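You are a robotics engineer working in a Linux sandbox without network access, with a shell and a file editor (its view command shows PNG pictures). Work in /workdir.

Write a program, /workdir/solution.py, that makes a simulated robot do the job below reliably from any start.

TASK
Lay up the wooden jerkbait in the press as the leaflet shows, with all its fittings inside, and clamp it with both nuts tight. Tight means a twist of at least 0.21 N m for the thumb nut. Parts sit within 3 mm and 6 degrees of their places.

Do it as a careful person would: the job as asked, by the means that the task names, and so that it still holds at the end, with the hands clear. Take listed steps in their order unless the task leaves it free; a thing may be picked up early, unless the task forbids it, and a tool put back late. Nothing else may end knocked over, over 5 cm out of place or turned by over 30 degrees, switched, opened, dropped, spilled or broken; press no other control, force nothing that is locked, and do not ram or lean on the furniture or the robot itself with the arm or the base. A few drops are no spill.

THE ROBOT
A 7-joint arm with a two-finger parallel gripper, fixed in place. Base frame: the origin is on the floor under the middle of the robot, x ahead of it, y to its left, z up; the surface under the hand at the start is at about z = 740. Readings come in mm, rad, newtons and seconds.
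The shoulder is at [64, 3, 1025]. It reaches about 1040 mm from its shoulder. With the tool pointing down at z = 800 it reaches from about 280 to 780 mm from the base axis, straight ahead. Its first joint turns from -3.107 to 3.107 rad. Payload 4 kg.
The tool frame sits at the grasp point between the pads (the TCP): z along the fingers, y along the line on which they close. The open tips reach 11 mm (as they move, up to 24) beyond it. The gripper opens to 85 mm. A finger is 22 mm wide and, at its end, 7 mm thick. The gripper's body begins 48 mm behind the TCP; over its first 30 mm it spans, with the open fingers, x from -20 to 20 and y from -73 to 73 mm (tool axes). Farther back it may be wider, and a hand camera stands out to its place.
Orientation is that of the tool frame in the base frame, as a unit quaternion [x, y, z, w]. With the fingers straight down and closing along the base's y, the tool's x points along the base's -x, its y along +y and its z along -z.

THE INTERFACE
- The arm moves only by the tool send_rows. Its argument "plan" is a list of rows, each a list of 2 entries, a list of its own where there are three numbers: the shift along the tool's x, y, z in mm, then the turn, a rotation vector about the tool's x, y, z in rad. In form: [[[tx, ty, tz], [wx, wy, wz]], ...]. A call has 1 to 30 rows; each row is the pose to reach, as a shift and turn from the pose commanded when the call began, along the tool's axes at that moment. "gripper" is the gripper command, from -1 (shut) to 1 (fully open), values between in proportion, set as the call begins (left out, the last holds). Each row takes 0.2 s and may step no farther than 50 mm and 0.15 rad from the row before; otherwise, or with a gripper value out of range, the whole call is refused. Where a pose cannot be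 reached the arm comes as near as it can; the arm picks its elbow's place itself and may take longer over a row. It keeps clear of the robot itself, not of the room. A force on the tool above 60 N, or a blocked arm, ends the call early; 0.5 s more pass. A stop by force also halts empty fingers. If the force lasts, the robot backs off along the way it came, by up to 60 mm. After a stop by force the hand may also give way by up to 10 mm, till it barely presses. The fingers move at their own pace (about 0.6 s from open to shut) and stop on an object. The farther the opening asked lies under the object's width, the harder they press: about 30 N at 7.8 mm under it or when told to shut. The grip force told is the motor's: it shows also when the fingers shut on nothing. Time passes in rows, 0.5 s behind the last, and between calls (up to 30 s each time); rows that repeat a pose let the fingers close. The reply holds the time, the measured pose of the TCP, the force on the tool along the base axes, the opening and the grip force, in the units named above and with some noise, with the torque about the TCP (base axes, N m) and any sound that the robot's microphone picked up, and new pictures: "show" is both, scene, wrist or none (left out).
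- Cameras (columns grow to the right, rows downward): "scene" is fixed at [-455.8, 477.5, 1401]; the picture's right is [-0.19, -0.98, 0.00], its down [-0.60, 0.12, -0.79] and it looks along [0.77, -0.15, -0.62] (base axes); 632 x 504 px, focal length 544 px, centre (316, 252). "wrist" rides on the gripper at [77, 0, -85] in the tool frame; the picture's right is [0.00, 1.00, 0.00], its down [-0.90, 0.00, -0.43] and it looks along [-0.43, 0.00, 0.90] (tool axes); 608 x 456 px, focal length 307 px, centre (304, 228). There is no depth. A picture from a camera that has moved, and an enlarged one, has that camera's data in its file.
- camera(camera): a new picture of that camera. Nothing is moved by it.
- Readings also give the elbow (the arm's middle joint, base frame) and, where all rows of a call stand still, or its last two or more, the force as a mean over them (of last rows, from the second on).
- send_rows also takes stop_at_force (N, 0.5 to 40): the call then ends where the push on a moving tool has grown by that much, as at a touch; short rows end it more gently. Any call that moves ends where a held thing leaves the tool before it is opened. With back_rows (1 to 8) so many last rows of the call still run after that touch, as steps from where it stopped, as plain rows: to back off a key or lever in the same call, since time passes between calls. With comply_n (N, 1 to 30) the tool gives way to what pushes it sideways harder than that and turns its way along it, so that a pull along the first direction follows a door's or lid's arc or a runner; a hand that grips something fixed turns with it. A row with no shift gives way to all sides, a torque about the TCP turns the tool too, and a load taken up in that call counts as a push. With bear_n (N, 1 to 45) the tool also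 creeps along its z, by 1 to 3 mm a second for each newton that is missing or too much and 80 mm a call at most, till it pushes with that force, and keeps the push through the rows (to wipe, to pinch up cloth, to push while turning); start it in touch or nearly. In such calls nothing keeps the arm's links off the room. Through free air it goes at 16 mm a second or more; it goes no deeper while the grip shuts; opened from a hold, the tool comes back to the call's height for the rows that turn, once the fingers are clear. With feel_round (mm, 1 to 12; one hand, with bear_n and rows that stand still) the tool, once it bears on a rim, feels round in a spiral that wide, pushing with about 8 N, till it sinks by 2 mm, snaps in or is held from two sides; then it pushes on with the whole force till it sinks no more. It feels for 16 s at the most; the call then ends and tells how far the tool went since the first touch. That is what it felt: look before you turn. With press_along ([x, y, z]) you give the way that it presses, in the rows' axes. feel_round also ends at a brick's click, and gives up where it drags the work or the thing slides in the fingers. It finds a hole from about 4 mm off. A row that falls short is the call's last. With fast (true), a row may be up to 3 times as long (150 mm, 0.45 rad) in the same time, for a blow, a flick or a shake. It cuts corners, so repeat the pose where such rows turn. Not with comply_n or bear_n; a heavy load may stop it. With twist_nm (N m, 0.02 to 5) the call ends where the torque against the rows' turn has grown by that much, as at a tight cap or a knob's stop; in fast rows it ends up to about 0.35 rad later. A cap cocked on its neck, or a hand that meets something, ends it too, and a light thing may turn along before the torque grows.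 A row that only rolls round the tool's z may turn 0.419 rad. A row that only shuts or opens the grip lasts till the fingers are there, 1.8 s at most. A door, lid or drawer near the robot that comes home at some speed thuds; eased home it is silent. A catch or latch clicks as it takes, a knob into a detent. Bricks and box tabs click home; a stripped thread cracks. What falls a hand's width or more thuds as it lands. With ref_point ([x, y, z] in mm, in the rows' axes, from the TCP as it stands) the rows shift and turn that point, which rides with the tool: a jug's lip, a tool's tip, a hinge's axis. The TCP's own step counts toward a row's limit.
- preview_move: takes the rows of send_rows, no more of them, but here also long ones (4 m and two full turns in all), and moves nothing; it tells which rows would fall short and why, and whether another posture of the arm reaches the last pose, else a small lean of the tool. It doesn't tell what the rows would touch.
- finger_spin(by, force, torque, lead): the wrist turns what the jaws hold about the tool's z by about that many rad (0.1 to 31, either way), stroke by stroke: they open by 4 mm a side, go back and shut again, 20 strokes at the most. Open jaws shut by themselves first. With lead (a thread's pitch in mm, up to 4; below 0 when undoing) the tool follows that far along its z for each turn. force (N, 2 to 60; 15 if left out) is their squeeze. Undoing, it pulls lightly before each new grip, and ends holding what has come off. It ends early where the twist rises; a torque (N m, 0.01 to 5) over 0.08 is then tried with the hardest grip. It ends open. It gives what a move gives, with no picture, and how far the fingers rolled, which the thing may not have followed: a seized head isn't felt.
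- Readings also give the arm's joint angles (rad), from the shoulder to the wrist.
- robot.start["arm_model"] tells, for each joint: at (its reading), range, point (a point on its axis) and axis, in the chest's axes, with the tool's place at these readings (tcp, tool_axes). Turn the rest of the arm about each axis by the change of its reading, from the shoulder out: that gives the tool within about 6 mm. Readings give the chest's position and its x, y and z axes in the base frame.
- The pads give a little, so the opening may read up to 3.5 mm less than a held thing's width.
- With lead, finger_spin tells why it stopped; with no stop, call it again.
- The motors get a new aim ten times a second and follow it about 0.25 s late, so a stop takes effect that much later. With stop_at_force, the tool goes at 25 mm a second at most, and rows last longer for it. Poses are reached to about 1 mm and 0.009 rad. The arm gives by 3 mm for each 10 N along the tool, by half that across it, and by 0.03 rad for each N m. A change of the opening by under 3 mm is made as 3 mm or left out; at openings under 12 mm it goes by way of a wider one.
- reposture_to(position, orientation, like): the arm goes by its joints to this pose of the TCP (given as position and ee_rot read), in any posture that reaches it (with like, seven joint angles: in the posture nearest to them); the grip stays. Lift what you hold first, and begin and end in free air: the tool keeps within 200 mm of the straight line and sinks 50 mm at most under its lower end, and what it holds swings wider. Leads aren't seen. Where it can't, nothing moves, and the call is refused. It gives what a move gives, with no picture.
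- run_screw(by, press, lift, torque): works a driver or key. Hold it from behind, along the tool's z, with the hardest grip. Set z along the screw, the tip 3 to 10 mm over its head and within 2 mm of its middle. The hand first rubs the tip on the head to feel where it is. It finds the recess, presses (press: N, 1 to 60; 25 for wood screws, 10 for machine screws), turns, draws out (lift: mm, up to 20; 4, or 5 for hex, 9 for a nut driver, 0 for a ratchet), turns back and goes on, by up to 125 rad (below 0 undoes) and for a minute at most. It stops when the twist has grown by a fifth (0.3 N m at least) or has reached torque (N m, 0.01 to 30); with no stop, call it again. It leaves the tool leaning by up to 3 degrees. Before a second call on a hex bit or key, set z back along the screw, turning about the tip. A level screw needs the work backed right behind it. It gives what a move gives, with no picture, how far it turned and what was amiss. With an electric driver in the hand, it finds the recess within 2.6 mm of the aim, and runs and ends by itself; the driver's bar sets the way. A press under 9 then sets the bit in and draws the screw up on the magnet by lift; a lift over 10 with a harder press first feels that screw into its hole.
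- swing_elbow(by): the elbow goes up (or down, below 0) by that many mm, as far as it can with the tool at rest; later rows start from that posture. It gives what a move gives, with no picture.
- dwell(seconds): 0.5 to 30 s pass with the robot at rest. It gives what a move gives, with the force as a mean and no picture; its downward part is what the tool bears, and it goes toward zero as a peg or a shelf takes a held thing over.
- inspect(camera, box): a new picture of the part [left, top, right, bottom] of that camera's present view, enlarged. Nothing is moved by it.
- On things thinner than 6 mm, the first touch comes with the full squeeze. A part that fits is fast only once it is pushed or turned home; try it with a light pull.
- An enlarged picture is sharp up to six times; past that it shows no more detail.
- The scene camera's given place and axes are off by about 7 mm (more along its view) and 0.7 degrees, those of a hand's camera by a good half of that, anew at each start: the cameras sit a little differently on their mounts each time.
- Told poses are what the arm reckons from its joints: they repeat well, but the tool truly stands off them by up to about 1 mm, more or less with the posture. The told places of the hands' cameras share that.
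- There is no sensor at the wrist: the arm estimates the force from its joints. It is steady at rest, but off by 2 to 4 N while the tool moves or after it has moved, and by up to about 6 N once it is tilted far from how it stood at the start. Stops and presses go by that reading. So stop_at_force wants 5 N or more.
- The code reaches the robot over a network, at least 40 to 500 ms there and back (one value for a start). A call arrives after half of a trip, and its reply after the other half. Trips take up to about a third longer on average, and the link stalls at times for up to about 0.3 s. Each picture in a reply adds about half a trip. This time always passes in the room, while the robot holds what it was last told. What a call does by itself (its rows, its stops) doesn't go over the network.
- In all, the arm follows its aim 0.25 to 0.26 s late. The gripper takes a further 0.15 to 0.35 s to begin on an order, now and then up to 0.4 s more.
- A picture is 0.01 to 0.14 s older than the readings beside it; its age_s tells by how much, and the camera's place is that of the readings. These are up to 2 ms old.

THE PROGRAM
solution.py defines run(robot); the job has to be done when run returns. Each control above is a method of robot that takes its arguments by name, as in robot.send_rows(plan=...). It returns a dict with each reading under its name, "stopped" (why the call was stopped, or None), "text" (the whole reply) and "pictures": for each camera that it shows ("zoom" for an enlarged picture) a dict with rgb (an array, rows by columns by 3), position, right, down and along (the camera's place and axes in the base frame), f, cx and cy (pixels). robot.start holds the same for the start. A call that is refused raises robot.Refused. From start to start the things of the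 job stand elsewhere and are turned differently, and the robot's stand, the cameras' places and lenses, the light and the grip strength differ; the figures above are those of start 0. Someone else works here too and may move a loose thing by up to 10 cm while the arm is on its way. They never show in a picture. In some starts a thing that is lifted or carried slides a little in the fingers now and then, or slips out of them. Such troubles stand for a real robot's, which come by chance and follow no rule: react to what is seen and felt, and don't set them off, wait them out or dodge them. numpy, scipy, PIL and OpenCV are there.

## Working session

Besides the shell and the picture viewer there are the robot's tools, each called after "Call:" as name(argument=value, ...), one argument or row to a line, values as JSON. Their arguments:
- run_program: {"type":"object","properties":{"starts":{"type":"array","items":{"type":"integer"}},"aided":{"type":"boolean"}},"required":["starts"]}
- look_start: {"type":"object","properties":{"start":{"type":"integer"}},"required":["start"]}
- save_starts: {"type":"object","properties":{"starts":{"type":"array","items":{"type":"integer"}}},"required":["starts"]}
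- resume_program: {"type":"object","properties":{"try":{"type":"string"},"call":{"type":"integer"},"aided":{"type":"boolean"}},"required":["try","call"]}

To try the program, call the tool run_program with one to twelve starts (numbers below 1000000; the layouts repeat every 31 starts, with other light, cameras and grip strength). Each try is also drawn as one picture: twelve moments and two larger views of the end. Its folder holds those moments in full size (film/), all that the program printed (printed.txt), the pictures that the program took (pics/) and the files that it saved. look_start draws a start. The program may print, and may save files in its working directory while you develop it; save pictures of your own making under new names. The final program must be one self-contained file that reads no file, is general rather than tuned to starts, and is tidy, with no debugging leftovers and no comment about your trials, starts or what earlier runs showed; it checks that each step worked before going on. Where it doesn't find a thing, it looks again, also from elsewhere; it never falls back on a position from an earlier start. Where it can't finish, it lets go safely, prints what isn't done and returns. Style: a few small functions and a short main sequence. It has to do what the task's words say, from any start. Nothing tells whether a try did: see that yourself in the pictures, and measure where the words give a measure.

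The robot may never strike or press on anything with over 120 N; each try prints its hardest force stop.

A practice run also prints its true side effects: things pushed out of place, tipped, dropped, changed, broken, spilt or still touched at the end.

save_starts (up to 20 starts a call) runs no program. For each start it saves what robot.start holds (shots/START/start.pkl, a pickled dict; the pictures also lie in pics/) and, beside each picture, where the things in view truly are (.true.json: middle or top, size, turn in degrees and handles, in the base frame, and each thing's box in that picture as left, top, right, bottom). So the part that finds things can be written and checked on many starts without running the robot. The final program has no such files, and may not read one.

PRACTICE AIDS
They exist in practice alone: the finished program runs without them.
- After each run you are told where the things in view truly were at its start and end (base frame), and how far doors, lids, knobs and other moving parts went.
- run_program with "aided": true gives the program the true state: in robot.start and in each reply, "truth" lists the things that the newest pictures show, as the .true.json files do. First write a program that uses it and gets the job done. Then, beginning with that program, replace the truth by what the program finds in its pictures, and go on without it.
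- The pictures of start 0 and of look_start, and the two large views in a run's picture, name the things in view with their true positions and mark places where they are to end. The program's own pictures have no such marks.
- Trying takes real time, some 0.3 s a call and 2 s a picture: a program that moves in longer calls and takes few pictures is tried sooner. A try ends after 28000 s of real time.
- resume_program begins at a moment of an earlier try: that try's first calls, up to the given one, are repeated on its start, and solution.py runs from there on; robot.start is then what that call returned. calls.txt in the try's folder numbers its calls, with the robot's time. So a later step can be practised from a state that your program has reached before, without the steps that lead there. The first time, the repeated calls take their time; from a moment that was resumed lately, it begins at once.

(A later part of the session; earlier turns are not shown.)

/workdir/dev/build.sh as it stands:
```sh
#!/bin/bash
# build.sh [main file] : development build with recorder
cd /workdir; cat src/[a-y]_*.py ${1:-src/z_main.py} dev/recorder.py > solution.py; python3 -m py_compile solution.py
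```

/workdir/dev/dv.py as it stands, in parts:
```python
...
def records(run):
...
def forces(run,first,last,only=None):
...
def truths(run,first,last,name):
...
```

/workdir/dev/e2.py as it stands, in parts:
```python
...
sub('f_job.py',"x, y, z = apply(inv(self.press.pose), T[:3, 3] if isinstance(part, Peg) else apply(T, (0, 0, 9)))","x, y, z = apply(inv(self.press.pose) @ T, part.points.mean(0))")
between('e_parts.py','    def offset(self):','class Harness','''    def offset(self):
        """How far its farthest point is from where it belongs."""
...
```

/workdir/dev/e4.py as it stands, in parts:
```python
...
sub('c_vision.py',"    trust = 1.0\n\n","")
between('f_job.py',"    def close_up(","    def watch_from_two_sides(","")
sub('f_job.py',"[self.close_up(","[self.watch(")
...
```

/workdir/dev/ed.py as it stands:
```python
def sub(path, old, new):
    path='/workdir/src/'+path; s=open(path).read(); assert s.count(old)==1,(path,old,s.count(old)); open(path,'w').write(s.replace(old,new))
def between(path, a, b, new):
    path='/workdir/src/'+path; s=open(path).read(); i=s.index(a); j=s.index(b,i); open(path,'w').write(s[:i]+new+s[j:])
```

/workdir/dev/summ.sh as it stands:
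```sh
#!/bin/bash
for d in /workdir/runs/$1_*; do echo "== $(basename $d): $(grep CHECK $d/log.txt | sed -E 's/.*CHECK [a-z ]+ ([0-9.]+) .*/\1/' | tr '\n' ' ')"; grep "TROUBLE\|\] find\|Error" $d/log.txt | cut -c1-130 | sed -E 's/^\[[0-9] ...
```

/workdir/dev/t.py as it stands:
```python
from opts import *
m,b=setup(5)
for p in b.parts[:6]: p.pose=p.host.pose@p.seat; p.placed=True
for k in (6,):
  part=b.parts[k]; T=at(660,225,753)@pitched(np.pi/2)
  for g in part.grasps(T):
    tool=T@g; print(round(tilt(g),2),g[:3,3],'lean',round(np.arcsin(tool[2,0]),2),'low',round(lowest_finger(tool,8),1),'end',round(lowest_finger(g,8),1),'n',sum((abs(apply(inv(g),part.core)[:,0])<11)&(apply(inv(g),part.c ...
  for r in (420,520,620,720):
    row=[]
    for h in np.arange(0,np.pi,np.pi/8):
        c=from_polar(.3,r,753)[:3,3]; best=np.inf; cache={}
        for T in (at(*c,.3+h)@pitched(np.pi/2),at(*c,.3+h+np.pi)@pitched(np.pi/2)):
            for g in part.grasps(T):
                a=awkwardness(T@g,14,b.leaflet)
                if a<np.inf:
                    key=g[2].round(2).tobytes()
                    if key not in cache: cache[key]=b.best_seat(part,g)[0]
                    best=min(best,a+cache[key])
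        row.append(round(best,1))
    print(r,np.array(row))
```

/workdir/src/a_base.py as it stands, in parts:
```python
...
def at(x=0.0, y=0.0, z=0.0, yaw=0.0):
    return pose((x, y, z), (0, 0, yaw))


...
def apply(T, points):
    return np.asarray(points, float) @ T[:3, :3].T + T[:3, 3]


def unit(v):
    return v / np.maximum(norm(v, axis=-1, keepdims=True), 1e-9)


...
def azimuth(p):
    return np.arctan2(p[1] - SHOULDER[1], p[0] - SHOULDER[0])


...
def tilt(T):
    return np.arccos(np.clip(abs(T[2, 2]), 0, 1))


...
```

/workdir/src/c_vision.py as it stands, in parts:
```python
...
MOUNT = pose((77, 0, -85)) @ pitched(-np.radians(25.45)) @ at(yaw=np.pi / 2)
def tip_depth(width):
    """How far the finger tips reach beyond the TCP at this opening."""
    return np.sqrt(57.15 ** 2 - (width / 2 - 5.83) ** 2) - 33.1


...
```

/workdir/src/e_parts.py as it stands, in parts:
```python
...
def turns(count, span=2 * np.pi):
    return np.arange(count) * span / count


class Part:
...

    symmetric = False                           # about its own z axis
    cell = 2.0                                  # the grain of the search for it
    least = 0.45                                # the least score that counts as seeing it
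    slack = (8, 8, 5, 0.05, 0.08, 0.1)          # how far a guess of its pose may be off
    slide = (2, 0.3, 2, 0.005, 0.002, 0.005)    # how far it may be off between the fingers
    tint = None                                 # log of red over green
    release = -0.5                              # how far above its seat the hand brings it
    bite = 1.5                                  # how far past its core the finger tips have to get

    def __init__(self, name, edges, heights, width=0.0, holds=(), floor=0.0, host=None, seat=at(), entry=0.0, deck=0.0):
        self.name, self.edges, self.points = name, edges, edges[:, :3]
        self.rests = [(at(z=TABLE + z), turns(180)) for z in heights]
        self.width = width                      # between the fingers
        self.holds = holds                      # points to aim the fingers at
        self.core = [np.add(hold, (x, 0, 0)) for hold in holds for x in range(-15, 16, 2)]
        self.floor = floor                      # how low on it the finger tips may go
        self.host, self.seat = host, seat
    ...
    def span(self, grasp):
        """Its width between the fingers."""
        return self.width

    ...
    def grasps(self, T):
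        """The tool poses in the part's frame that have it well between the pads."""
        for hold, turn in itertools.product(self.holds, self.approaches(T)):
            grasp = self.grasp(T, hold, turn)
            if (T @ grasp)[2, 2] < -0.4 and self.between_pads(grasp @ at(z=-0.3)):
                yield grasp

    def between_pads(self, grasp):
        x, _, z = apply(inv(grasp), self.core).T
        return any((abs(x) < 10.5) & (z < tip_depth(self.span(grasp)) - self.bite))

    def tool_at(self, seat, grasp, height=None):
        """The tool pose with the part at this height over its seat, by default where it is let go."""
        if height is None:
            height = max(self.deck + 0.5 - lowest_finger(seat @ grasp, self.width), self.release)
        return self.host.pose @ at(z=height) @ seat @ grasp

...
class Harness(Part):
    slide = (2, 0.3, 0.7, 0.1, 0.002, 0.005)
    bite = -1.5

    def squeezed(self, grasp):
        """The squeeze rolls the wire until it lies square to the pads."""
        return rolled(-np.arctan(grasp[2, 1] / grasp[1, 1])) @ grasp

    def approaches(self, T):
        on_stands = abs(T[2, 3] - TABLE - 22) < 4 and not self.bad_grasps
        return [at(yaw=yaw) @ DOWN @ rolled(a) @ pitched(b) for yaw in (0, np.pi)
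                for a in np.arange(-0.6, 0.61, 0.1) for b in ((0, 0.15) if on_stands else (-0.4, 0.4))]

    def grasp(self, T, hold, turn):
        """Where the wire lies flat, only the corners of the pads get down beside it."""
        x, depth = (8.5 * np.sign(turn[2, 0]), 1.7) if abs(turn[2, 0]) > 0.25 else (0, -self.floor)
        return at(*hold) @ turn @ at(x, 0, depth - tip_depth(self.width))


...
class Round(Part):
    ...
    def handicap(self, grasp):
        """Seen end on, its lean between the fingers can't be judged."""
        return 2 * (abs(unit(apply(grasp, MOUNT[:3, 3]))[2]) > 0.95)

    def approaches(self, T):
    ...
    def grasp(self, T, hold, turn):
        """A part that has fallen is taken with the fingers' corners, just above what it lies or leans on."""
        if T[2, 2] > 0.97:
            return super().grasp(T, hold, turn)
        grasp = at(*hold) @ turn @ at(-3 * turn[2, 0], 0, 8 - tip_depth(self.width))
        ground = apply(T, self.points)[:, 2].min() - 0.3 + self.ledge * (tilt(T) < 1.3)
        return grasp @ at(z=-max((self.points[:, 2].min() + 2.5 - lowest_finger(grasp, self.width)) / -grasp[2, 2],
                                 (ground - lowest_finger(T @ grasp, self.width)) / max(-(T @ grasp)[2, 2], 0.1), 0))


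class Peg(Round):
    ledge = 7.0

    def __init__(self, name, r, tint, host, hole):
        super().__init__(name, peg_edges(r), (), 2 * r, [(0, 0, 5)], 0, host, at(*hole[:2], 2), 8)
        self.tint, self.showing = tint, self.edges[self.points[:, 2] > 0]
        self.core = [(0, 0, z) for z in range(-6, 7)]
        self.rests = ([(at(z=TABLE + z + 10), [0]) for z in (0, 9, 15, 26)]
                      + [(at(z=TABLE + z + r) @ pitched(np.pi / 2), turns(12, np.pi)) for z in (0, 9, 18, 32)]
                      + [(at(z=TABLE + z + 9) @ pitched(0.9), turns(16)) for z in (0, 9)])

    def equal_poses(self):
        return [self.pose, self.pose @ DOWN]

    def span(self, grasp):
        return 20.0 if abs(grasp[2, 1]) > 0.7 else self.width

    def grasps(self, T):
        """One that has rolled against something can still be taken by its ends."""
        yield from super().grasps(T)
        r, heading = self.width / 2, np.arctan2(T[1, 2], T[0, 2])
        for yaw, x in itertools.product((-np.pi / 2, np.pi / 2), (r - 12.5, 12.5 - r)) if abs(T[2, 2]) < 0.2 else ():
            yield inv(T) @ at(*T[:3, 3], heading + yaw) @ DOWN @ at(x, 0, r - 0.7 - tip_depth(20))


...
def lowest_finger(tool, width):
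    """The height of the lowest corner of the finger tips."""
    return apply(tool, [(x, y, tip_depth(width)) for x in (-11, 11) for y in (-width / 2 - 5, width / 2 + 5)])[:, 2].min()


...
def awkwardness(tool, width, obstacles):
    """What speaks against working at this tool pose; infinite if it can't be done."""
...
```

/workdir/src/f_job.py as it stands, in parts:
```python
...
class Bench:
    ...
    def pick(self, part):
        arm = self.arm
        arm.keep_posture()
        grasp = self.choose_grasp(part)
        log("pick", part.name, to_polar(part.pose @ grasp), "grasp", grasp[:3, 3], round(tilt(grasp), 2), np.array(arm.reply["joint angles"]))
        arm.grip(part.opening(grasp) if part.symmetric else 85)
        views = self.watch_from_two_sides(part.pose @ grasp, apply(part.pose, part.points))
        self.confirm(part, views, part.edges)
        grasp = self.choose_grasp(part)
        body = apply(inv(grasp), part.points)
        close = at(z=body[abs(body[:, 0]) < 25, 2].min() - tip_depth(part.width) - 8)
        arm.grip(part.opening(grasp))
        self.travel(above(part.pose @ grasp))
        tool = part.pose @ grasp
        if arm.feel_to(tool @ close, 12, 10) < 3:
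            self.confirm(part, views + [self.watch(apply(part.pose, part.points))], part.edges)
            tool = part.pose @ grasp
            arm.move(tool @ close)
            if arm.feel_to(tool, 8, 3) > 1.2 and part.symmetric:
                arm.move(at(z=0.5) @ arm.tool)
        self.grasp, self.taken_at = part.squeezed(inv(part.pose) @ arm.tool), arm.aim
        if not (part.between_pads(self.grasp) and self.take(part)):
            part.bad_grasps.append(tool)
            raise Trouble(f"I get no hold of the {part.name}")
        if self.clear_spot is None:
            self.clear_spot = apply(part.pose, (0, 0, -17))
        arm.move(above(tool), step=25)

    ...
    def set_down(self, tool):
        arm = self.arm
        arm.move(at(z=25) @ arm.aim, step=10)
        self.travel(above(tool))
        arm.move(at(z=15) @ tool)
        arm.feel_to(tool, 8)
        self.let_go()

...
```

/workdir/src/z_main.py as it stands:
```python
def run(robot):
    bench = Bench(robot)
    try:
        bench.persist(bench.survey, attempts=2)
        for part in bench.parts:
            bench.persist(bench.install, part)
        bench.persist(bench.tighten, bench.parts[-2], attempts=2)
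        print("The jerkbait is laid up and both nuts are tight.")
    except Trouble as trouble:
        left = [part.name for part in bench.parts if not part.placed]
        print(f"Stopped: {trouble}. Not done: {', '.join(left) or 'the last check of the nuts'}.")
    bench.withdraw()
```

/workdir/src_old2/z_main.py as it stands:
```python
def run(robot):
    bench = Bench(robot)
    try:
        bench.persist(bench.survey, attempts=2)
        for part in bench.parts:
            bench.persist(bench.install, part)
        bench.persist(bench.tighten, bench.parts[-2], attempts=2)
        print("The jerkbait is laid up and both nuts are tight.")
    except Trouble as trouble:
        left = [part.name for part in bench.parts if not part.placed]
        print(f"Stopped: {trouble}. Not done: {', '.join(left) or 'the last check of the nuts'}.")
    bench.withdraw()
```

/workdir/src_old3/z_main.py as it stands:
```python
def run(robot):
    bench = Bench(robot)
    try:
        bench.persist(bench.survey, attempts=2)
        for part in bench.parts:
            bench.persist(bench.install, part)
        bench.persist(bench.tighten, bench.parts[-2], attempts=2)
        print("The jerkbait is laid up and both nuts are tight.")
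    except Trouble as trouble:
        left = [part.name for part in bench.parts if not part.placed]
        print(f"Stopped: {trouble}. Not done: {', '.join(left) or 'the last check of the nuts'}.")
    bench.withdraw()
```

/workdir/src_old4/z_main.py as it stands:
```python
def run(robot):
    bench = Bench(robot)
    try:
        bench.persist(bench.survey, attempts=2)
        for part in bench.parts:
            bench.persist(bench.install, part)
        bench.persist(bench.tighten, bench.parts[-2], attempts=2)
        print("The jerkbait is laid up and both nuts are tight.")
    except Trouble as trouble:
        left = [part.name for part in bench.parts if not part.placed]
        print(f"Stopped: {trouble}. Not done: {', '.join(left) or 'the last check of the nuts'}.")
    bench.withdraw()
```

```bash
cd /workdir/dev && python3 - <<'E'
from ed import *
f='e_parts.py'
sub(f,'''    bite = 1.5                                  # how far past its core the finger tips have to get
''','''    least_bite = 1.5                            # how far past its core the pads have to get
''')
sub(f,'''    bite = -1.5
''','''    least_bite = -1.5
''')
sub(f,'''self.between_pads(grasp @ at(z=-0.3)):''','''self.bite(grasp) > self.least_bite + 0.5:''')
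between(f,"    def between_pads","    def tool_at",'''    def bite(self, grasp):
        """How far its core lies within the outline of the pads."""
        x, _, z = apply(inv(grasp), self.core).T
        return np.minimum(11.5 - abs(x), tip_depth(self.span(grasp)) - z).max()

''')
between(f,'''        grasp = at(*hold) @ turn @ at(-3''','class Peg','''        ground = apply(T, self.points)[:, 2].min() - 0.3 + self.ledge * (tilt(T) < 1.3)
        grasp = at(*hold) @ turn @ at(z=8 - tip_depth(self.width))
        options = [G @ at(z=-max((self.points[:, 2].min() + 3 - lowest_finger(G, self.width)) / -G[2, 2],
                                 (ground - lowest_finger(T @ G, self.width)) / max(-(T @ G)[2, 2], 0.1), 0))
                   for G in (grasp @ at(x) for x in range(-12, 13))]
        return max(options, key=self.bite)


''')
sub(f,'''        return 2 * (abs(unit(apply(grasp, MOUNT[:3, 3]))[2]) > 0.95)
''','''        return 2 * (abs(unit(apply(grasp, MOUNT[:3, 3]))[2]) > 0.95) + 6 / max(self.bite(grasp), 1)
''')
sub(f,"for z in range(-6, 7)]","for z in range(-7, 8)]")
sub('f_job.py',"part.between_pads(self.grasp) and","part.bite(self.grasp) > part.least_bite and")
E
sed -i "s/'n',sum((abs(apply(inv(g),part.core)\[:,0\])<11)&(apply(inv(g),part.core)\[:,2\]<24))/'bite',round(part.bite(g),1)/" t.py; time python3 t.py
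```

```text
0.7 [-19.56   0.    18.91] lean 0.87 low 748.7 end -6.5 bite 2.3 pick inf place 3.7
0.6 [-18.31   0.    19.37] lean 0.97 low 748.7 end -6.7 bite 3.4 pick inf place 3.1
0.5 [-16.84   0.    21.23] lean 1.07 low 748.7 end -5.1 bite 3.5 pick inf place 2.6
0.5 [-16.84   0.    21.23] lean -1.07 low 748.7 end -5.1 bite 3.5 pick inf place 2.6
0.6 [-18.31   0.    19.37] lean -0.97 low 748.7 end -6.7 bite 3.4 pick inf place 3.2
0.7 [-19.56   0.    18.91] lean -0.87 low 748.7 end -6.5 bite 2.3 pick inf place 3.7
1.57 [-20.6   8.5   0. ] lean 0.0 low 749.6 end -9.0 bite 3.0 pick 0.5 place inf
1.57 [-20.6  -8.5   0. ] lean 0.0 low 749.6 end -9.0 bite 3.0 pick 1.3 place inf
1.57 [-20.6  -8.5  -0. ] lean 0.0 low 749.6 end -9.0 bite 3.0 pick 1.2 place inf
1.57 [-20.6   8.5  -0. ] lean 0.0 low 749.6 end -9.0 bite 3.0 pick 0.4 place inf
420 [ inf 10.4  8.   8.   8.   8.   8.  10.4]
520 [inf 8.1 8.  8.  8.  8.  8.  8.1]
620 [7.9 7.9 8.  8.  8.  8.  8.  7.9]
720 [7.9 7.9 8.  8.  inf 8.  8.  7.9]
real	0m7.579s
user	0m7.275s
sys	0m0.480s
```

```bash
cd /workdir/dev && python3 - <<'E'
from ed import *
between('f_job.py','''        """Lay the held part where''','''    def let_go''','''        """Lay the held part where there is room to take it anew, aslant to the arm."""
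        part, obstacles = self.held, self.obstacles([self.held])
        T = self.taken_at @ inv(self.grasp)
        foot = np.r_[T[:2, 3], apply(T, part.points)[:, 2].min()]
        aslant = azimuth(self.clear_spot) + np.pi / 4 - np.arctan2(T[1, 2], T[0, 2])
        goals = [at(*self.clear_spot, aslant + yaw) @ at(*-foot) @ self.taken_at for yaw in turns(4)]
        self.set_down(min(goals, key=lambda T: awkwardness(T, 30, obstacles)))

''')
E
(python3 mock.py 5 9 19 v > /tmp/a.txt &  python3 mock.py 27 28 0 v > /tmp/b.txt; wait); cat /tmp/a.txt /tmp/b.txt | grep -v "0.0 \[0 0\|CHECK\|-0. *\]$\| 0. *\]$\|harness" | cut -c1-130
```

```text
5 ++++++++++++ calls 438 t 873 {('unreach', 'tail dowel'): -717.0}
pick head dowel [  0.37 626.65 771.31  -0.51  -0.48  -0.85] grasp [-18.31   0.    19.37] 0.6 [0 0 0 0 0 0 0]
place head dowel [  0.64 584.87 801.37  -1.23   0.57   0.2 ]
pick tail dowel [  0.35 540.38 771.31  -0.59  -0.54  -0.81] grasp [-18.31   0.    19.37] 0.6 [0 0 0 0 0 0 0]
place tail dowel [  0.59 506.14 801.37  -0.66   0.37   0.47]
9 ++++++++++++ calls 438 t 879 {}
pick plain half [  1.39 727.65 772.48  -1.92   0.14  -0.05] grasp [-2.74  0.   23.98] 0.15 [0 0 0 0 0 0 0]
place plain half [  0.94 591.32 807.98  -0.57   0.08   0.13]
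pick head nut [  0.65 516.27 767.06  -0.11  -0.06  -0.51] grasp [-3.96 -0.   28.69] 0.5 [0 0 0 0 0 0 0]
place head nut [  1.09 489.38 841.69   0.06  -0.03   0.5 ]
pick tail nut [  0.64 698.85 777.41  -0.1   -0.01  -0.12] grasp [ 0.56 -2.09 28.91] 0.12 [0 0 0 0 0 0 0]
place tail nut [  0.83 708.89 841.91   0.06   0.01  -0.12]
19 ++++++++++++ calls 439 t 889 {}
pick tail dowel [ -0.04 513.17 781.96   1.75   0.25   0.05] grasp [-14.78   0.    19.52] 0.6 [0 0 0 0 0 0 0]
place tail dowel [  0.85 430.99 801.52  -2.23   0.47  -0.37]
27 ++++++++++++ calls 438 t 889 {}
pick large weight [  0.38 499.71 763.58   0.44   0.37  -0.79] grasp [-16.58   0.    18.47] 0.7 [0 0 0 0 0 0 0]
place large weight [  1.   523.14 800.47   1.93  -0.65  -0.25]
28 ++++++++++++ calls 459 t 930 {('unreach', 'large weight'): -723.9}
pick large weight [  0.42 507.22 764.6   -1.21  -0.     0.  ] grasp [-17.6   5.5   0. ] 1.57 [0 0 0 0 0 0 0]
pick large weight [  1.56 570.14 769.38   0.81   0.78  -0.74] grasp [-13.83  -0.    19.89] 0.5 [0 0 0 0 0 0 0]
place large weight [  0.77 559.06 801.89   0.5   -0.24   0.44]
0 ++++++++++++ calls 438 t 887 {}
```

```bash
cd /workdir && dev/build.sh
```

```text
(no output)
```

Call:
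run_program(
  starts=[67,89,90,71,112,80,82,62,72,73],
  aided=true,
)

```text
start 67: the program ran to its end; ended at 465 s after 316 calls; force stops 1, the hardest at 60 N; side effects: none; picture: runs/027_start67/film.png
truly, at the start (base frame, mm): glue press middle [475.0, 323.0, 777.0], turned -124.0 degrees; grooved lure half middle [193.0, 453.0, 757.0], turned -59.0 degrees; wire harness middle [325.0, 531.0, 762.0], turned -59.0 degrees; large lead weight middle [729.0, 138.0, 759.0], turned -85.0 degrees; medium lead weight middle [547.0, 161.0, 759.0], turned -112.0 degrees; small lead weight middle [646.0, 137.0, 759.0], turned -155.0 degrees; red rattle middle [689.0, 135.0, 759.0], turned 93.0 degrees; beech dowel middle [663.0, 225.0, 753.0], turned -8.0 degrees; beech dowel middle [587.0, 179.0, 753.0], turned 166.0 degrees; plain lure half middle [262.0, 494.0, 757.0], turned -59.0 degrees; clamp bar middle [712.0, 36.0, 763.0], turned 44.0 degrees; thumb nut middle [638.0, 186.0, 757.0], turned -46.0 degrees; thumb nut middle [690.0, 77.0, 757.0], turned -34.0 degrees; jerkbait board middle [266.0, 496.0, 750.0], turned -59.0 degrees
truly, at the end (base frame, mm): glue press middle [475.0, 323.0, 777.0], turned -124.0 degrees; grooved lure half middle [476.0, 324.0, 763.0], turned -124.0 degrees; wire harness middle [461.0, 333.0, 770.0], turned -124.0 degrees; large lead weight middle [472.0, 342.0, 774.0], turned -30.0 degrees; medium lead weight middle [491.0, 370.0, 774.0], turned -104.0 degrees; small lead weight middle [458.0, 321.0, 774.0], turned -128.0 degrees; red rattle middle [492.0, 323.0, 774.0], turned 59.0 degrees; beech dowel middle [770.0, 179.0, 753.0], turned 172.0 degrees; beech dowel middle [587.0,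 179.0, 753.0], turned 166.0 degrees; plain lure half middle [262.0, 494.0, 757.0], turned -59.0 degrees; clamp bar middle [712.0, 36.0, 763.0], turned 44.0 degrees; weights board middle [650.0, 101.0, 747.0], turned -46.0 degrees
Stopped: stopped in row 2: the arm was blocked (forearm on something outside); the commanded pose is now the measured one. Not done: head dowel, tail dowel, plain half, clamp bar, head nut, tail nut.
calls 316 cpu 48

start 89: the program ran to its end; ended at 1051 s after 624 calls; force stops 0; side effects: none; picture: runs/027_start89/film.png
truly, at the start (base frame, mm): glue press middle [356.0, 419.0, 777.0], turned -147.0 degrees; grooved lure half middle [115.0, 549.0, 757.0], turned -44.0 degrees; wire harness middle [220.0, 660.0, 762.0], turned -44.0 degrees; large lead weight middle [537.0, 198.0, 747.0], turned -133.0 degrees; medium lead weight middle [665.0, 126.0, 759.0], turned -92.0 degrees; small lead weight middle [642.0, 162.0, 759.0], turned 107.0 degrees; red rattle middle [727.0, 177.0, 759.0], turned -154.0 degrees; beech dowel middle [593.0, 229.0, 759.0], turned 10.0 degrees; beech dowel middle [701.0, 159.0, 759.0], turned -10.0 degrees; plain lure half middle [170.0, 607.0, 757.0], turned -44.0 degrees; clamp bar middle [722.0, 68.0, 763.0], turned 51.0 degrees; thumb nut middle [629.0, 207.0, 757.0], turned -39.0 degrees; thumb nut middle [659.0, 245.0, 757.0], turned 172.0 degrees; weights board middle [652.0, 124.0, 747.0], turned -39.0 degrees
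truly, at the end (base frame, mm): glue press middle [356.0, 419.0, 777.0], turned -147.0 degrees; grooved lure half middle [357.0, 420.0, 763.0], turned -147.0 degrees; wire harness middle [348.0, 435.0, 770.0], turned -147.0 degrees; plain lure half middle [357.0, 420.0, 780.0], turned -147.0 degrees; clamp bar middle [356.0, 419.0, 797.0], turned 33.0 degrees; thumb nut middle [469.0, 493.0, 813.0], turned -54.0 degrees; thumb nut middle [243.0, 345.0, 813.0], turned -179.0 degrees; jerkbait board middle [174.0, 611.0, 750.0], turned -44.0 degrees; jerkbait leaflet middle [699.0, 523.0, 873.0], turned -53.0 degrees
The jerkbait is laid up and both nuts are tight.
calls 624 cpu 51

start 90: the program ran to its end; ended at 1341 s after 715 calls; force stops 0; side effects: none; picture: runs/027_start90/film.png
truly, at the start (base frame, mm): glue press middle [439.0, 381.0, 777.0], turned 118.0 degrees; grooved lure half middle [54.0, 584.0, 757.0], turned 148.0 degrees; wire harness middle [226.0, 645.0, 762.0], turned -46.0 degrees; large lead weight middle [527.0, 203.0, 747.0], turned -135.0 degrees; medium lead weight middle [609.0, 118.0, 759.0], turned 115.0 degrees; small lead weight middle [512.0, 154.0, 759.0], turned -150.0 degrees; red rattle middle [691.0, 101.0, 759.0], turned -14.0 degrees; beech dowel middle [624.0, 139.0, 759.0], turned 52.0 degrees; beech dowel middle [604.0, 255.0, 759.0], turned 47.0 degrees; plain lure half middle [174.0, 595.0, 757.0], turned -46.0 degrees; clamp bar middle [756.0, 101.0, 762.0], turned -135.0 degrees; thumb nut middle [578.0, 230.0, 757.0], turned 58.0 degrees; thumb nut middle [645.0, 214.0, 757.0], turned 173.0 degrees; jerkbait board middle [177.0, 598.0, 750.0], turned -46.0 degrees
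truly, at the end (base frame, mm): glue press middle [439.0, 381.0, 777.0], turned 118.0 degrees; grooved lure half middle [439.0, 382.0, 763.0], turned 118.0 degrees; wire harness middle [454.0, 390.0, 770.0], turned 118.0 degrees; plain lure half middle [439.0, 382.0, 780.0], turned 118.0 degrees; clamp bar middle [439.0, 381.0, 797.0], turned 118.0 degrees; thumb nut middle [502.0, 262.0, 813.0], turned 85.0 degrees; thumb nut middle [376.0, 501.0, 813.0], turned -172.0 degrees; weights board middle [612.0, 99.0, 747.0], turned -45.0 degrees; jerkbait leaflet middle [600.0, 572.0, 873.0], turned -39.0 degrees
The jerkbait is laid up and both nuts are tight.
calls 715 cpu 54

start 71: the program ran to its end; ended at 1246 s after 1537 calls; force stops 0; side effects: none; picture: runs/027_start71/film.png
truly, at the start (base frame, mm): glue press middle [412.0, 478.0, 777.0], turned 21.0 degrees; grooved lure half middle [150.0, 645.0, 757.0], turned -30.0 degrees; wire harness middle [226.0, 778.0, 762.0], turned -30.0 degrees; large lead weight middle [703.0, 274.0, 759.0], turned 103.0 degrees; medium lead weight middle [642.0, 243.0, 761.0], turned -52.0 degrees; small lead weight middle [649.0, 338.0, 759.0], turned -44.0 degrees; red rattle middle [573.0, 367.0, 759.0], turned -83.0 degrees; beech dowel middle [517.0, 292.0, 761.0], turned -48.0 degrees; beech dowel middle [597.0, 344.0, 759.0], turned 76.0 degrees; plain lure half middle [190.0, 715.0, 757.0], turned -30.0 degrees; clamp bar middle [697.0, 219.0, 763.0], turned 42.0 degrees; thumb nut middle [484.0, 320.0, 753.0], turned -149.0 degrees; thumb nut middle [622.0, 419.0, 757.0], turned -74.0 degrees
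truly, at the end (base frame, mm): glue press middle [412.0, 478.0, 777.0], turned 21.0 degrees; grooved lure half middle [411.0, 478.0, 763.0], turned 21.0 degrees; wire harness middle [418.0, 461.0, 770.0], turned 21.0 degrees; large lead weight middle [404.0, 461.0, 774.0], turned -161.0 degrees; medium lead weight middle [642.0, 243.0, 761.0], turned -52.0 degrees; small lead weight middle [428.0, 471.0, 774.0], turned -8.0 degrees; red rattle middle [373.0, 449.0, 774.0], turned -1.0 degrees; beech dowel middle [517.0, 292.0, 761.0], turned -48.0 degrees; beech dowel middle [597.0, 344.0, 759.0], turned 76.0 degrees; plain lure half middle [190.0, 715.0, 757.0], turned -30.0 degrees; clamp bar middle [697.0, 219.0, 763.0], turned 42.0 degrees; thumb nut middle [484.0, 320.0, 752.0], turned -149.0 degrees; thumb nut middle [622.0, 419.0, 757.0], turned -74.0 degrees; weights board middle [637.0, 286.0, 747.0], turned -48.0 degrees
Stopped: I can't find the rattle. Not done: rattle, head dowel, tail dowel, plain half, clamp bar, head nut, tail nut.
calls 1537 cpu 205

start 112: the program ran to its end; ended at 1208 s after 676 calls; force stops 0; side effects: none; picture: runs/027_start112/film.png
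truly, at the start (base frame, mm): glue press middle [381.0, 325.0, 777.0], turned 146.0 degrees; grooved lure half middle [81.0, 479.0, 757.0], turned -47.0 degrees; wire harness middle [193.0, 582.0, 762.0], turned -47.0 degrees; large lead weight middle [492.0, 133.0, 759.0], turned 57.0 degrees; medium lead weight middle [639.0, 197.0, 759.0], turned 175.0 degrees; small lead weight middle [615.0, 124.0, 759.0], turned -62.0 degrees; red rattle middle [570.0, 186.0, 759.0], turned -105.0 degrees; beech dowel middle [739.0, 116.0, 759.0], turned -39.0 degrees; beech dowel middle [572.0, -17.0, 758.0], turned -82.0 degrees; plain lure half middle [139.0, 533.0, 757.0], turned -47.0 degrees; clamp bar middle [680.0, 23.0, 763.0], turned 40.0 degrees; thumb nut middle [601.0, 226.0, 757.0], turned -6.0 degrees; thumb nut middle [683.0, 155.0, 757.0], turned 41.0 degrees; weights board middle [622.0, 92.0, 747.0], turned -50.0 degrees
truly, at the end (base frame, mm): glue press middle [380.0, 324.0, 777.0], turned 146.0 degrees; grooved lure half middle [380.0, 325.0, 763.0], turned 147.0 degrees; wire harness middle [389.0, 340.0, 770.0], turned 147.0 degrees; plain lure half middle [380.0, 325.0, 780.0], turned 147.0 degrees; clamp bar middle [380.0, 325.0, 797.0], turned -33.0 degrees; thumb nut middle [493.0, 250.0, 813.0], turned -26.0 degrees; thumb nut middle [268.0, 399.0, 813.0], turned 46.0 degrees; weights board middle [622.0, 92.0, 747.0], turned -50.0 degrees; jerkbait leaflet middle [658.0, 490.0, 873.0], turned -43.0 degrees
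The jerkbait is laid up and both nuts are tight.
calls 676 cpu 55

start 80: the program ran to its end; ended at 1076 s after 649 calls; force stops 0; side effects: none; picture: runs/027_start80/film.png
truly, at the start (base frame, mm): glue press middle [415.0, 364.0, 777.0], turned -147.0 degrees; grooved lure half middle [184.0, 478.0, 757.0], turned -26.0 degrees; wire harness middle [250.0, 615.0, 762.0], turned -26.0 degrees; large lead weight middle [600.0, 70.0, 759.0], turned -109.0 degrees; medium lead weight middle [583.0, 205.0, 759.0], turned -39.0 degrees; small lead weight middle [652.0, 198.0, 759.0], turned -5.0 degrees; red rattle middle [616.0, 216.0, 759.0], turned -145.0 degrees; beech dowel middle [631.0, 88.0, 759.0], turned -125.0 degrees; beech dowel middle [534.0, 250.0, 759.0], turned -23.0 degrees; plain lure half middle [219.0, 550.0, 757.0], turned -26.0 degrees; clamp bar middle [747.0, 168.0, 760.0], turned 125.0 degrees; thumb nut middle [665.0, 155.0, 757.0], turned 159.0 degrees; thumb nut middle [614.0, 315.0, 757.0], turned -46.0 degrees; jerkbait board middle [221.0, 554.0, 750.0], turned -26.0 degrees
truly, at the end (base frame, mm): glue press middle [416.0, 364.0, 777.0], turned -147.0 degrees; grooved lure half middle [415.0, 365.0, 763.0], turned -147.0 degrees; wire harness middle [406.0, 380.0, 770.0], turned -147.0 degrees; plain lure half middle [416.0, 364.0, 780.0], turned -148.0 degrees; clamp bar middle [415.0, 364.0, 797.0], turned -147.0 degrees; thumb nut middle [302.0, 291.0, 813.0], turned -56.0 degrees; weights board middle [595.0, 178.0, 747.0], turned -49.0 degrees; jerkbait board middle [221.0, 554.0, 750.0], turned -26.0 degrees; jerkbait leaflet middle [649.0, 571.0, 873.0], turned -47.0 degrees
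The jerkbait is laid up and both nuts are tight.
calls 649 cpu 52

start 82: the program ran to its end; ended at 1170 s after 683 calls; force stops 0; side effects: none; picture: runs/027_start82/film.png
truly, at the start (base frame, mm): glue press middle [378.0, 530.0, 777.0], turned 131.0 degrees; grooved lure half middle [97.0, 722.0, 757.0], turned -35.0 degrees; wire harness middle [185.0, 847.0, 762.0], turned -35.0 degrees; large lead weight middle [663.0, 291.0, 759.0], turned 31.0 degrees; medium lead weight middle [688.0, 312.0, 759.0], turned 88.0 degrees; small lead weight middle [562.0, 326.0, 759.0], turned 39.0 degrees; red rattle middle [624.0, 243.0, 761.0], turned -39.0 degrees; beech dowel middle [666.0, 334.0, 759.0], turned 94.0 degrees; beech dowel middle [632.0, 365.0, 759.0], turned 12.0 degrees; plain lure half middle [143.0, 787.0, 757.0], turned -35.0 degrees; clamp bar middle [683.0, 228.0, 763.0], turned 51.0 degrees; thumb nut middle [573.0, 399.0, 757.0], turned -121.0 degrees; thumb nut middle [618.0, 314.0, 757.0], turned -15.0 degrees
truly, at the end (base frame, mm): glue press middle [377.0, 529.0, 777.0], turned 131.0 degrees; grooved lure half middle [378.0, 529.0, 763.0], turned 131.0 degrees; wire harness middle [391.0, 540.0, 770.0], turned 131.0 degrees; plain lure half middle [378.0, 529.0, 780.0], turned 131.0 degrees; clamp bar middle [378.0, 529.0, 797.0], turned 131.0 degrees; thumb nut middle [289.0, 631.0, 813.0], turned -112.0 degrees; thumb nut middle [466.0, 427.0, 813.0], turned -47.0 degrees; weights board middle [613.0, 285.0, 747.0], turned -39.0 degrees
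The jerkbait is laid up and both nuts are tight.
calls 683 cpu 55

start 62: the program ran to its end; ended at 1074 s after 623 calls; force stops 0; side effects: none; picture: runs/027_start62/film.png
truly, at the start (base frame, mm): glue press middle [386.0, 406.0, 777.0], turned 150.0 degrees; grooved lure half middle [50.0, 509.0, 757.0], turned -47.0 degrees; wire harness middle [161.0, 614.0, 762.0], turned -47.0 degrees; large lead weight middle [562.0, 255.0, 759.0], turned 42.0 degrees; medium lead weight middle [636.0, 209.0, 759.0], turned -156.0 degrees; small lead weight middle [636.0, 124.0, 759.0], turned -41.0 degrees; red rattle middle [592.0, 83.0, 761.0], turned -40.0 degrees; beech dowel middle [559.0, 144.0, 759.0], turned 92.0 degrees; beech dowel middle [591.0, 158.0, 759.0], turned -142.0 degrees; plain lure half middle [108.0, 564.0, 757.0], turned -47.0 degrees; clamp bar middle [590.0, -20.0, 761.0], turned 135.0 degrees; thumb nut middle [563.0, 191.0, 757.0], turned -19.0 degrees; thumb nut middle [603.0, 241.0, 757.0], turned 117.0 degrees; weights board middle [581.0, 125.0, 747.0], turned -40.0 degrees; jerkbait leaflet middle [571.0, 561.0, 873.0], turned -41.0 degrees
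truly, at the end (base frame, mm): glue press middle [386.0, 406.0, 777.0], turned 150.0 degrees; grooved lure half middle [386.0, 405.0, 763.0], turned 150.0 degrees; wire harness middle [394.0, 420.0, 770.0], turned 150.0 degrees; plain lure half middle [386.0, 405.0, 780.0], turned 150.0 degrees; clamp bar middle [385.0, 406.0, 797.0], turned 150.0 degrees; thumb nut middle [502.0, 338.0, 813.0], turned -49.0 degrees; thumb nut middle [269.0, 474.0, 813.0], turned 119.0 degrees; weights board middle [581.0, 125.0, 747.0], turned -40.0 degrees; jerkbait leaflet middle [571.0, 561.0, 873.0], turned -41.0 degrees
The jerkbait is laid up and both nuts are tight.
calls 623 cpu 51

start 72: the program ran to its end; ended at 1356 s after 727 calls; force stops 0; side effects: none; picture: runs/027_start72/film.png
truly, at the start (base frame, mm): glue press middle [340.0, 374.0, 777.0], turned 171.0 degrees; grooved lure half middle [47.0, 537.0, 757.0], turned -54.0 degrees; wire harness middle [170.0, 627.0, 762.0], turned -54.0 degrees; large lead weight middle [627.0, 230.0, 759.0], turned -83.0 degrees; medium lead weight middle [651.0, 200.0, 759.0], turned 133.0 degrees; small lead weight middle [689.0, 129.0, 759.0], turned -164.0 degrees; red rattle middle [641.0, 117.0, 759.0], turned 127.0 degrees; beech dowel middle [465.0, 92.0, 759.0], turned 7.0 degrees; beech dowel middle [547.0, 189.0, 759.0], turned 46.0 degrees; plain lure half middle [111.0, 584.0, 757.0], turned -54.0 degrees; clamp bar middle [638.0, 38.0, 759.0], turned -38.0 degrees; thumb nut middle [549.0, 253.0, 757.0], turned -91.0 degrees; thumb nut middle [500.0, 214.0, 757.0], turned -127.0 degrees; weights board middle [577.0, 134.0, 747.0], turned -45.0 degrees
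truly, at the end (base frame, mm): glue press middle [340.0, 374.0, 777.0], turned 171.0 degrees; grooved lure half middle [341.0, 375.0, 763.0], turned 171.0 degrees; wire harness middle [343.0, 391.0, 770.0], turned 171.0 degrees; plain lure half middle [341.0, 374.0, 780.0], turned 171.0 degrees; clamp bar middle [340.0, 375.0, 797.0], turned -9.0 degrees; thumb nut middle [207.0, 395.0, 813.0], turned -78.0 degrees; thumb nut middle [473.0, 354.0, 813.0], turned -152.0 degrees; weights board middle [577.0, 134.0, 747.0], turned -45.0 degrees; jerkbait leaflet middle [579.0, 546.0, 873.0], turned -38.0 degrees
The jerkbait is laid up and both nuts are tight.
calls 727 cpu 51

start 73: the program ran to its end; ended at 1281 s after 760 calls; force stops 0; side effects: none; picture: runs/027_start73/film.png
truly, at the start (base frame, mm): glue press middle [334.0, 407.0, 777.0], turned -26.0 degrees; grooved lure half middle [-45.0, 607.0, 757.0], turned 155.0 degrees; wire harness middle [108.0, 708.0, 762.0], turned -29.0 degrees; large lead weight middle [582.0, 259.0, 759.0], turned -158.0 degrees; small lead weight middle [546.0, 177.0, 759.0], turned -95.0 degrees; red rattle middle [609.0, 238.0, 759.0], turned 158.0 degrees; beech dowel middle [563.0, 230.0, 759.0], turned 154.0 degrees; beech dowel middle [394.0, 181.0, 759.0], turned 88.0 degrees; plain lure half middle [72.0, 645.0, 757.0], turned -29.0 degrees; clamp bar middle [551.0, 51.0, 763.0], turned -43.0 degrees; thumb nut middle [532.0, 290.0, 757.0], turned -68.0 degrees; thumb nut middle [580.0, 200.0, 757.0], turned -43.0 degrees; weights board middle [539.0, 170.0, 747.0], turned -43.0 degrees
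truly, at the end (base frame, mm): glue press middle [333.0, 406.0, 777.0], turned -26.0 degrees; grooved lure half middle [333.0, 406.0, 763.0], turned -25.0 degrees; wire harness middle [325.0, 390.0, 770.0], turned -25.0 degrees; plain lure half middle [333.0, 407.0, 780.0], turned -26.0 degrees; clamp bar middle [333.0, 407.0, 797.0], turned -26.0 degrees; thumb nut middle [211.0, 465.0, 813.0], turned -12.0 degrees; thumb nut middle [454.0, 348.0, 813.0], turned -54.0 degrees; jerkbait board middle [75.0, 649.0, 750.0], turned -29.0 degrees
The jerkbait is laid up and both nuts are tight.
calls 760 cpu 51
```

```bash
cd /workdir/dev; ./summ.sh 027 | cut -c1-150 | awk '!/start71/{if(n71&&c++>6&&!/^==/)next} /start71/{n71=1} /start72/{n71=0} {print}'; sed -n '/pick head dowel/,$p' ../runs/027_start67/log.txt | cut -c1-190 | head -50; grep "found" ../runs/027_start71/log.txt | head -14
```

```text
== 027_start112: 1.0 2.89 1.07 0.33 0.27 0.51 0.41 0.44 0.24 0.7 1.18 6.8 0.77 6.63 0.21 
[66] TROUBLE stopped in row 17: the held thing left the tool; the commanded pose is now the measured one
[67] find grooved half [286.9 352.3 880. ]
== 027_start62: 1.27 0.88 0.08 0.07 0.52 0.48 0.25 0.46 0.24 0.98 6.85 0.77 8.08 0.32 
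== 027_start67: 0.76 0.98 0.55 0.43 0.48 0.36 
[244] TROUBLE the head dowel is not where I expected it
[246] find head dowel [662.43 224.02 752.93]
[284] TROUBLE stopped in row 3: the arm was blocked; the commanded pose is now the measured one
[287] TROUBLE stopped in row 2: the arm was blocked (forearm on something outside); the commanded pose is now the measured one
[290] TROUBLE stopped in row 2: the arm was blocked; the commanded pose is now the measured one
[293] TROUBLE stopped in row 2: the arm was blocked (forearm on something outside); the commanded pose is now the measured one
[296] TROUBLE stopped in row 2: the arm was blocked (forearm on something outside); the commanded pose is now the measured one
[299] TROUBLE stopped in row 2: the arm was blocked (forearm on something outside); the commanded pose is now the measured one
[302] TROUBLE stopped in row 2: the arm was blocked (forearm on something outside); the commanded pose is now the measured one
[305] TROUBLE stopped in row 2: the arm was blocked (forearm on something outside); the commanded pose is now the measured one
[308] TROUBLE stopped in row 2: the arm was blocked (forearm on something outside); the commanded pose is now the measured one
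[311] TROUBLE stopped in row 2: the force on the tool passed its limit at 60 N (the readings are from after the stop); the command
[314] TROUBLE stopped in row 2: the arm was blocked (forearm on something outside); the commanded pose is now the measured one
== 027_start71: 1.17 0.37 0.45 0.6 0.17 
[204] find rattle [615.07 291.52 760.51]
[314] TROUBLE I can't find the rattle
[315] find rattle [615.07 291.52 760.51]
[425] TROUBLE I can't find the rattle
[426] find rattle [615.07 291.52 760.51]
[536] TROUBLE I can't find the rattle
[537] find rattle [615.07 291.52 760.51]
== 027_start72: 1.09 1.21 0.47 0.23 0.34 0.37 0.27 0.45 1.18 0.32 6.54 0.87 6.59 0.42 
== 027_start73: 0.96 0.63 0.25 0.12 0.26 0.39 0.23 0.35 0.61 0.65 7.84 0.38 6.81 0.51 
== 027_start80: 1.4 0.35 0.09 0.38 0.16 0.31 0.4 0.49 1.24 0.92 6.29 1.21 6.61 0.76 
[306] TROUBLE the plain half is not where I expected it
[308] find plain half [219.02 550.   749.75]
== 027_start82: 1.02 0.96 0.26 0.4 0.68 0.08 0.41 0.3 0.96 1.0 6.59 0.37 6.78 0.77 
[82] find wire harness [406.4  531.45 740.  ]
[338] TROUBLE the plain half is not where I expected it
[341] find plain half [143.42 786.71 749.08]
== 027_start89: 1.01 1.05 0.29 0.47 0.33 0.48 0.5 0.32 0.53 0.74 8.44 0.54 6.77 0.79 
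== 027_start90: 0.99 1.01 0.44 0.38 0.56 0.66 0.48 0.38 0.33 0.64 7.72 0.34 7.08 0.66 
[155] TROUBLE I get no hold of the large weight
[169] TROUBLE I get no hold of the large weight
[184] TROUBLE I get no hold of the large weight
[235] pick head dowel [  0.35 649.69 773.75  -0.48  -0.     0.  ] grasp [-20.66  -8.36   0.03] 1.57 [ 0.86  0.47  0.09  1.92  0.    0.46 -0.15]
[240]   confirm head dowel 0.75 shift [ 0.49  0.36 -0.22] at [662.43 224.02 752.93] tilt 1.567
[243]   feel None short 0.19 [-0.2, 0.2, 1.8]
[244]   confirm head dowel 0.57 shift [0. 0. 0.] at [662.43 224.02 752.94] tilt 1.567
[244] TROUBLE the head dowel is not where I expected it
[246] find head dowel [662.43 224.02 752.93]
[276] found head dowel 0.56 [769.37 177.44 752.21] 1.48
[276] pick head dowel [  0.23 726.33 773.58  -1.97   0.35  -0.15] grasp [-20.2    0.17  14.16] 1.1 [ 0.49  0.22  0.16  1.8  -0.07  0.7   0.07]
[281]   confirm head dowel 0.83 shift [0.29 0.61 0.2 ] at [769.66 178.06 752.41] tilt 1.569
[284] TROUBLE stopped in row 3: the arm was blocked; the commanded pose is now the measured one
[285] pick head dowel [  0.22 724.85 771.94   1.22   0.82  -0.3 ] grasp [-19.56   0.15  18.91] 0.7 [-0.24  1.18 -0.18  0.76 -0.73  1.34  1.86]
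[287] TROUBLE stopped in row 2: the arm was blocked (forearm on something outside); the commanded pose is now the measured one
[288] pick head dowel [  0.22 724.85 771.94   1.22   0.82  -0.3 ] grasp [-19.56   0.15  18.91] 0.7 [-0.24  1.14 -0.2   0.83 -0.73  1.29  1.88]
[290] TROUBLE stopped in row 2: the arm was blocked; the commanded pose is now the measured one
[291] pick head dowel [  0.22 724.85 771.94   1.22   0.82  -0.3 ] grasp [-19.56   0.15  18.91] 0.7 [-0.23  1.16 -0.2   0.81 -0.73  1.29  1.87]
[293] TROUBLE stopped in row 2: the arm was blocked (forearm on something outside); the commanded pose is now the measured one
[294] pick head dowel [  0.22 724.85 771.94   1.22   0.82  -0.3 ] grasp [-19.56   0.15  18.91] 0.7 [-0.23  1.18 -0.2   0.79 -0.72  1.28  1.87]
[296] TROUBLE stopped in row 2: the arm was blocked (forearm on something outside); the commanded pose is now the measured one
[297] pick head dowel [  0.22 724.85 771.94   1.22   0.82  -0.3 ] grasp [-19.56   0.15  18.91] 0.7 [-0.22  1.23 -0.19  0.71 -0.72  1.32  1.85]
[299] TROUBLE stopped in row 2: the arm was blocked (forearm on something outside); the commanded pose is now the measured one
[300] pick head dowel [  0.22 724.85 771.94   1.22   0.82  -0.3 ] grasp [-19.56   0.15  18.91] 0.7 [-0.22  1.2  -0.2   0.78 -0.72  1.28  1.86]
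[302] TROUBLE stopped in row 2: the arm was blocked (forearm on something outside); the commanded pose is now the measured one
[303] pick head dowel [  0.22 724.85 771.94   1.22   0.82  -0.3 ] grasp [-19.56   0.15  18.91] 0.7 [-0.22  1.21 -0.2   0.77 -0.72  1.27  1.86]
[305] TROUBLE stopped in row 2: the arm was blocked (forearm on something outside); the commanded pose is now the measured one
[306] pick head dowel [  0.22 724.85 771.94   1.22   0.82  -0.3 ] grasp [-19.56   0.15  18.91] 0.7 [-0.21  1.22 -0.2   0.76 -0.71  1.28  1.86]
[308] TROUBLE stopped in row 2: the arm was blocked (forearm on something outside); the commanded pose is now the measured one
[309] pick head dowel [  0.22 724.85 771.94   1.22   0.82  -0.3 ] grasp [-19.56   0.15  18.91] 0.7 [-0.21  1.23 -0.21  0.75 -0.71  1.28  1.85]
[311] TROUBLE stopped in row 2: the force on the tool passed its limit at 60 N (the readings are from after the stop); the commanded pose is now the measured one
[312] pick head dowel [  0.22 724.85 771.94   1.22   0.82  -0.3 ] grasp [-19.56   0.15  18.91] 0.7 [-0.21  1.26 -0.2   0.68 -0.7   1.31  1.84]
[314] TROUBLE stopped in row 2: the arm was blocked (forearm on something outside); the commanded pose is now the measured one
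[36] found grooved half 0.9 [150.57 644.11 766.03] 0.0
[36] found wire harness 0.76 [234.33 792.08 760.56] 0.0
[36] found clamp bar 0.73 [696.38 217.62 755.27] 0.01
[36] found press 0.7 [411.78 476.28 773.62] 0.01
[36] found plain half 0.67 [190.42 714.01 748.98] 0.03
[51] found head dowel 0.67 [596.35 343.29 759.88] 0.01
[51] found small weight 0.64 [647.92 337.01 759.57] 0.02
[51] found medium weight 0.63 [572.27 365.6  759.87] 0.01
[51] found large weight 0.62 [701.74 272.57 759.56] 0.02
[51] found tail dowel 0.6 [515.49 291.33 760.91] 0.04
[51] found head nut 0.57 [621.7  418.19 749.62] 0.01
[51] found tail nut 0.51 [488.7  313.69 750.27] 1.02
[647] found rattle 0.35 [369.49 455.61 766.52] 0.2
[758] found rattle 0.33 [369.33 455.83 764.54] 0.1
```

```bash
cd /workdir/dev && python3 - <<'E'
from dv import *
truths('027_start67',225,262,'dowel')
forces('027_start67',236,246)
forces('027_start67',280,290)
s,R=records('027_start67')
for c in (282,283,284,286,287):
    print(c,R[c-1][2].get('elbow'),R[c-1][2].get('joint angles'),len(R[c-1][1].get('plan',[])))
E
ls ../runs/027_start67/film
```

```text
225 [('beech dow', [663.0, 225.0, 753.0], -8.0, 90), ('beech dow', [587.0, 179.0, 753.0], 166.0, 90)]
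243 [('beech dow', [770.0, 179.0, 753.0], 172.0, 90), ('beech dow', [587.0, 179.0, 753.0], 166.0, 90)]
236 [415.1 346.9 873.9] h -0.13 w 26.0 F [0.0, -1.3, 1.0] M [0.18, -0.02, 0.01] 
237 [664.  288.4 848.4] h -0.57 w 26.0 F [-0.8, 1.8, 1.0] M [-0.29, -0.19, -0.22] 
239 [647.  160.1 849.3] h -0.39 w 26.0 F [0.2, 1.1, 0.5] M [-0.2, 0.1, -0.18] 
241 [646.9 160.6 848.8] h -0.39 w 26.0 F [0.7, 0.4, 0.8] M [-0.12, 0.21, -0.19] 
242 [670.2 222.9 848.2] h -0.48 w 26.0 F [-1.2, 0.4, 0.8] M [-0.06, -0.17, -0.09] 
243 [671.1 223.  789.2] h -0.48 w 26.0 F [-0.2, 0.2, 1.8] M [-0.03, -0.03, -0.18] 
245 [671.2 223.  789.5] h -0.48 w 31.3 F [-0.4, 0.4, 1.7] M [-0.06, -0.06, -0.17] 
246 [671.5 222.9 864.3] h -0.49 w 31.3 F [-0.9, 0.5, -0.7] M [-0.11, -0.07, -0.28] 
280 [797.  132.  848.2] h -1.92 w 14.1 F [-1.1, 0.7, 0.8] M [-0.26, -0.02, -0.3] 
282 [797.1 132.2 848.6] h -1.92 w 14.1 F [-1.3, 0.9, 0.9] M [-0.29, -0.02, -0.31] 
283 [758.8 109.6 885.8] h 1.29 w 14.1 F [-0.1, -0.9, -0.3] M [0.06, -0.02, -0.05] 
284 [760.2 109.8 885.9] h 1.31 w 14.1 F [-4.5, 1.2, 0.3] M [-0.11, -0.39, -0.46] stopped in row 3: the arm was blocked; the commanded pose is now the measured one
285 [759.4 111.2 885.6] h 1.31 w 19.1 F [0.0, 0.4, 0.3] M [-0.09, 0.0, -0.06] 
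286 [759.8 111.4 885.9] h 1.31 w 14.1 F [0.7, -1.4, 1.6] M [-0.12, 0.12, 0.09] 
287 [752.3 120.9 885.9] h 1.30 w 14.1 F [1.0, -1.9, 1.4] M [0.1, 0.09, 0.01] stopped in row 2: the arm was blocked (forearm on something outside); the commanded pose is now the measured o
288 [752.3 120.8 885.9] h 1.30 w 19.1 F [1.3, -1.7, 1.3] M [0.08, 0.11, 0.04] 
289 [752.3 120.8 886. ] h 1.30 w 14.1 F [1.0, -2.0, 1.4] M [0.12, 0.08, 0.02] 
290 [755.5 124.7 875.8] h 1.29 w 14.1 F [0.2, -0.6, 1.4] M [-0.04, -0.03, 0.0] stopped in row 2: the arm was blocked; the commanded pose is now the measured one
282 [464.1, 26.9, 1140.0] [0.08, 1.288, 0.417, 0.314, -0.778, 1.522, -1.684] 1
283 [434.0, -99.1, 1190.1] [-0.244, 1.169, -0.176, 0.761, -0.735, 1.337, 1.84] 25
284 [435.0, -98.9, 1189.2] [-0.244, 1.173, -0.183, 0.756, -0.73, 1.333, 1.857] 3
286 [435.2, -98.9, 1189.0] [-0.244, 1.173, -0.187, 0.757, -0.73, 1.335, 1.859] 1
287 [429.9, -97.1, 1201.0] [-0.241, 1.143, -0.195, 0.829, -0.733, 1.293, 1.878] 3
00_0s.png
01_27s.png
02_55s.png
03_94s.png
04_121s.png
05_143s.png
06_178s.png
07_211s.png
08_265s.png
09_332s.png
10_389s.png
11_465s.png
```

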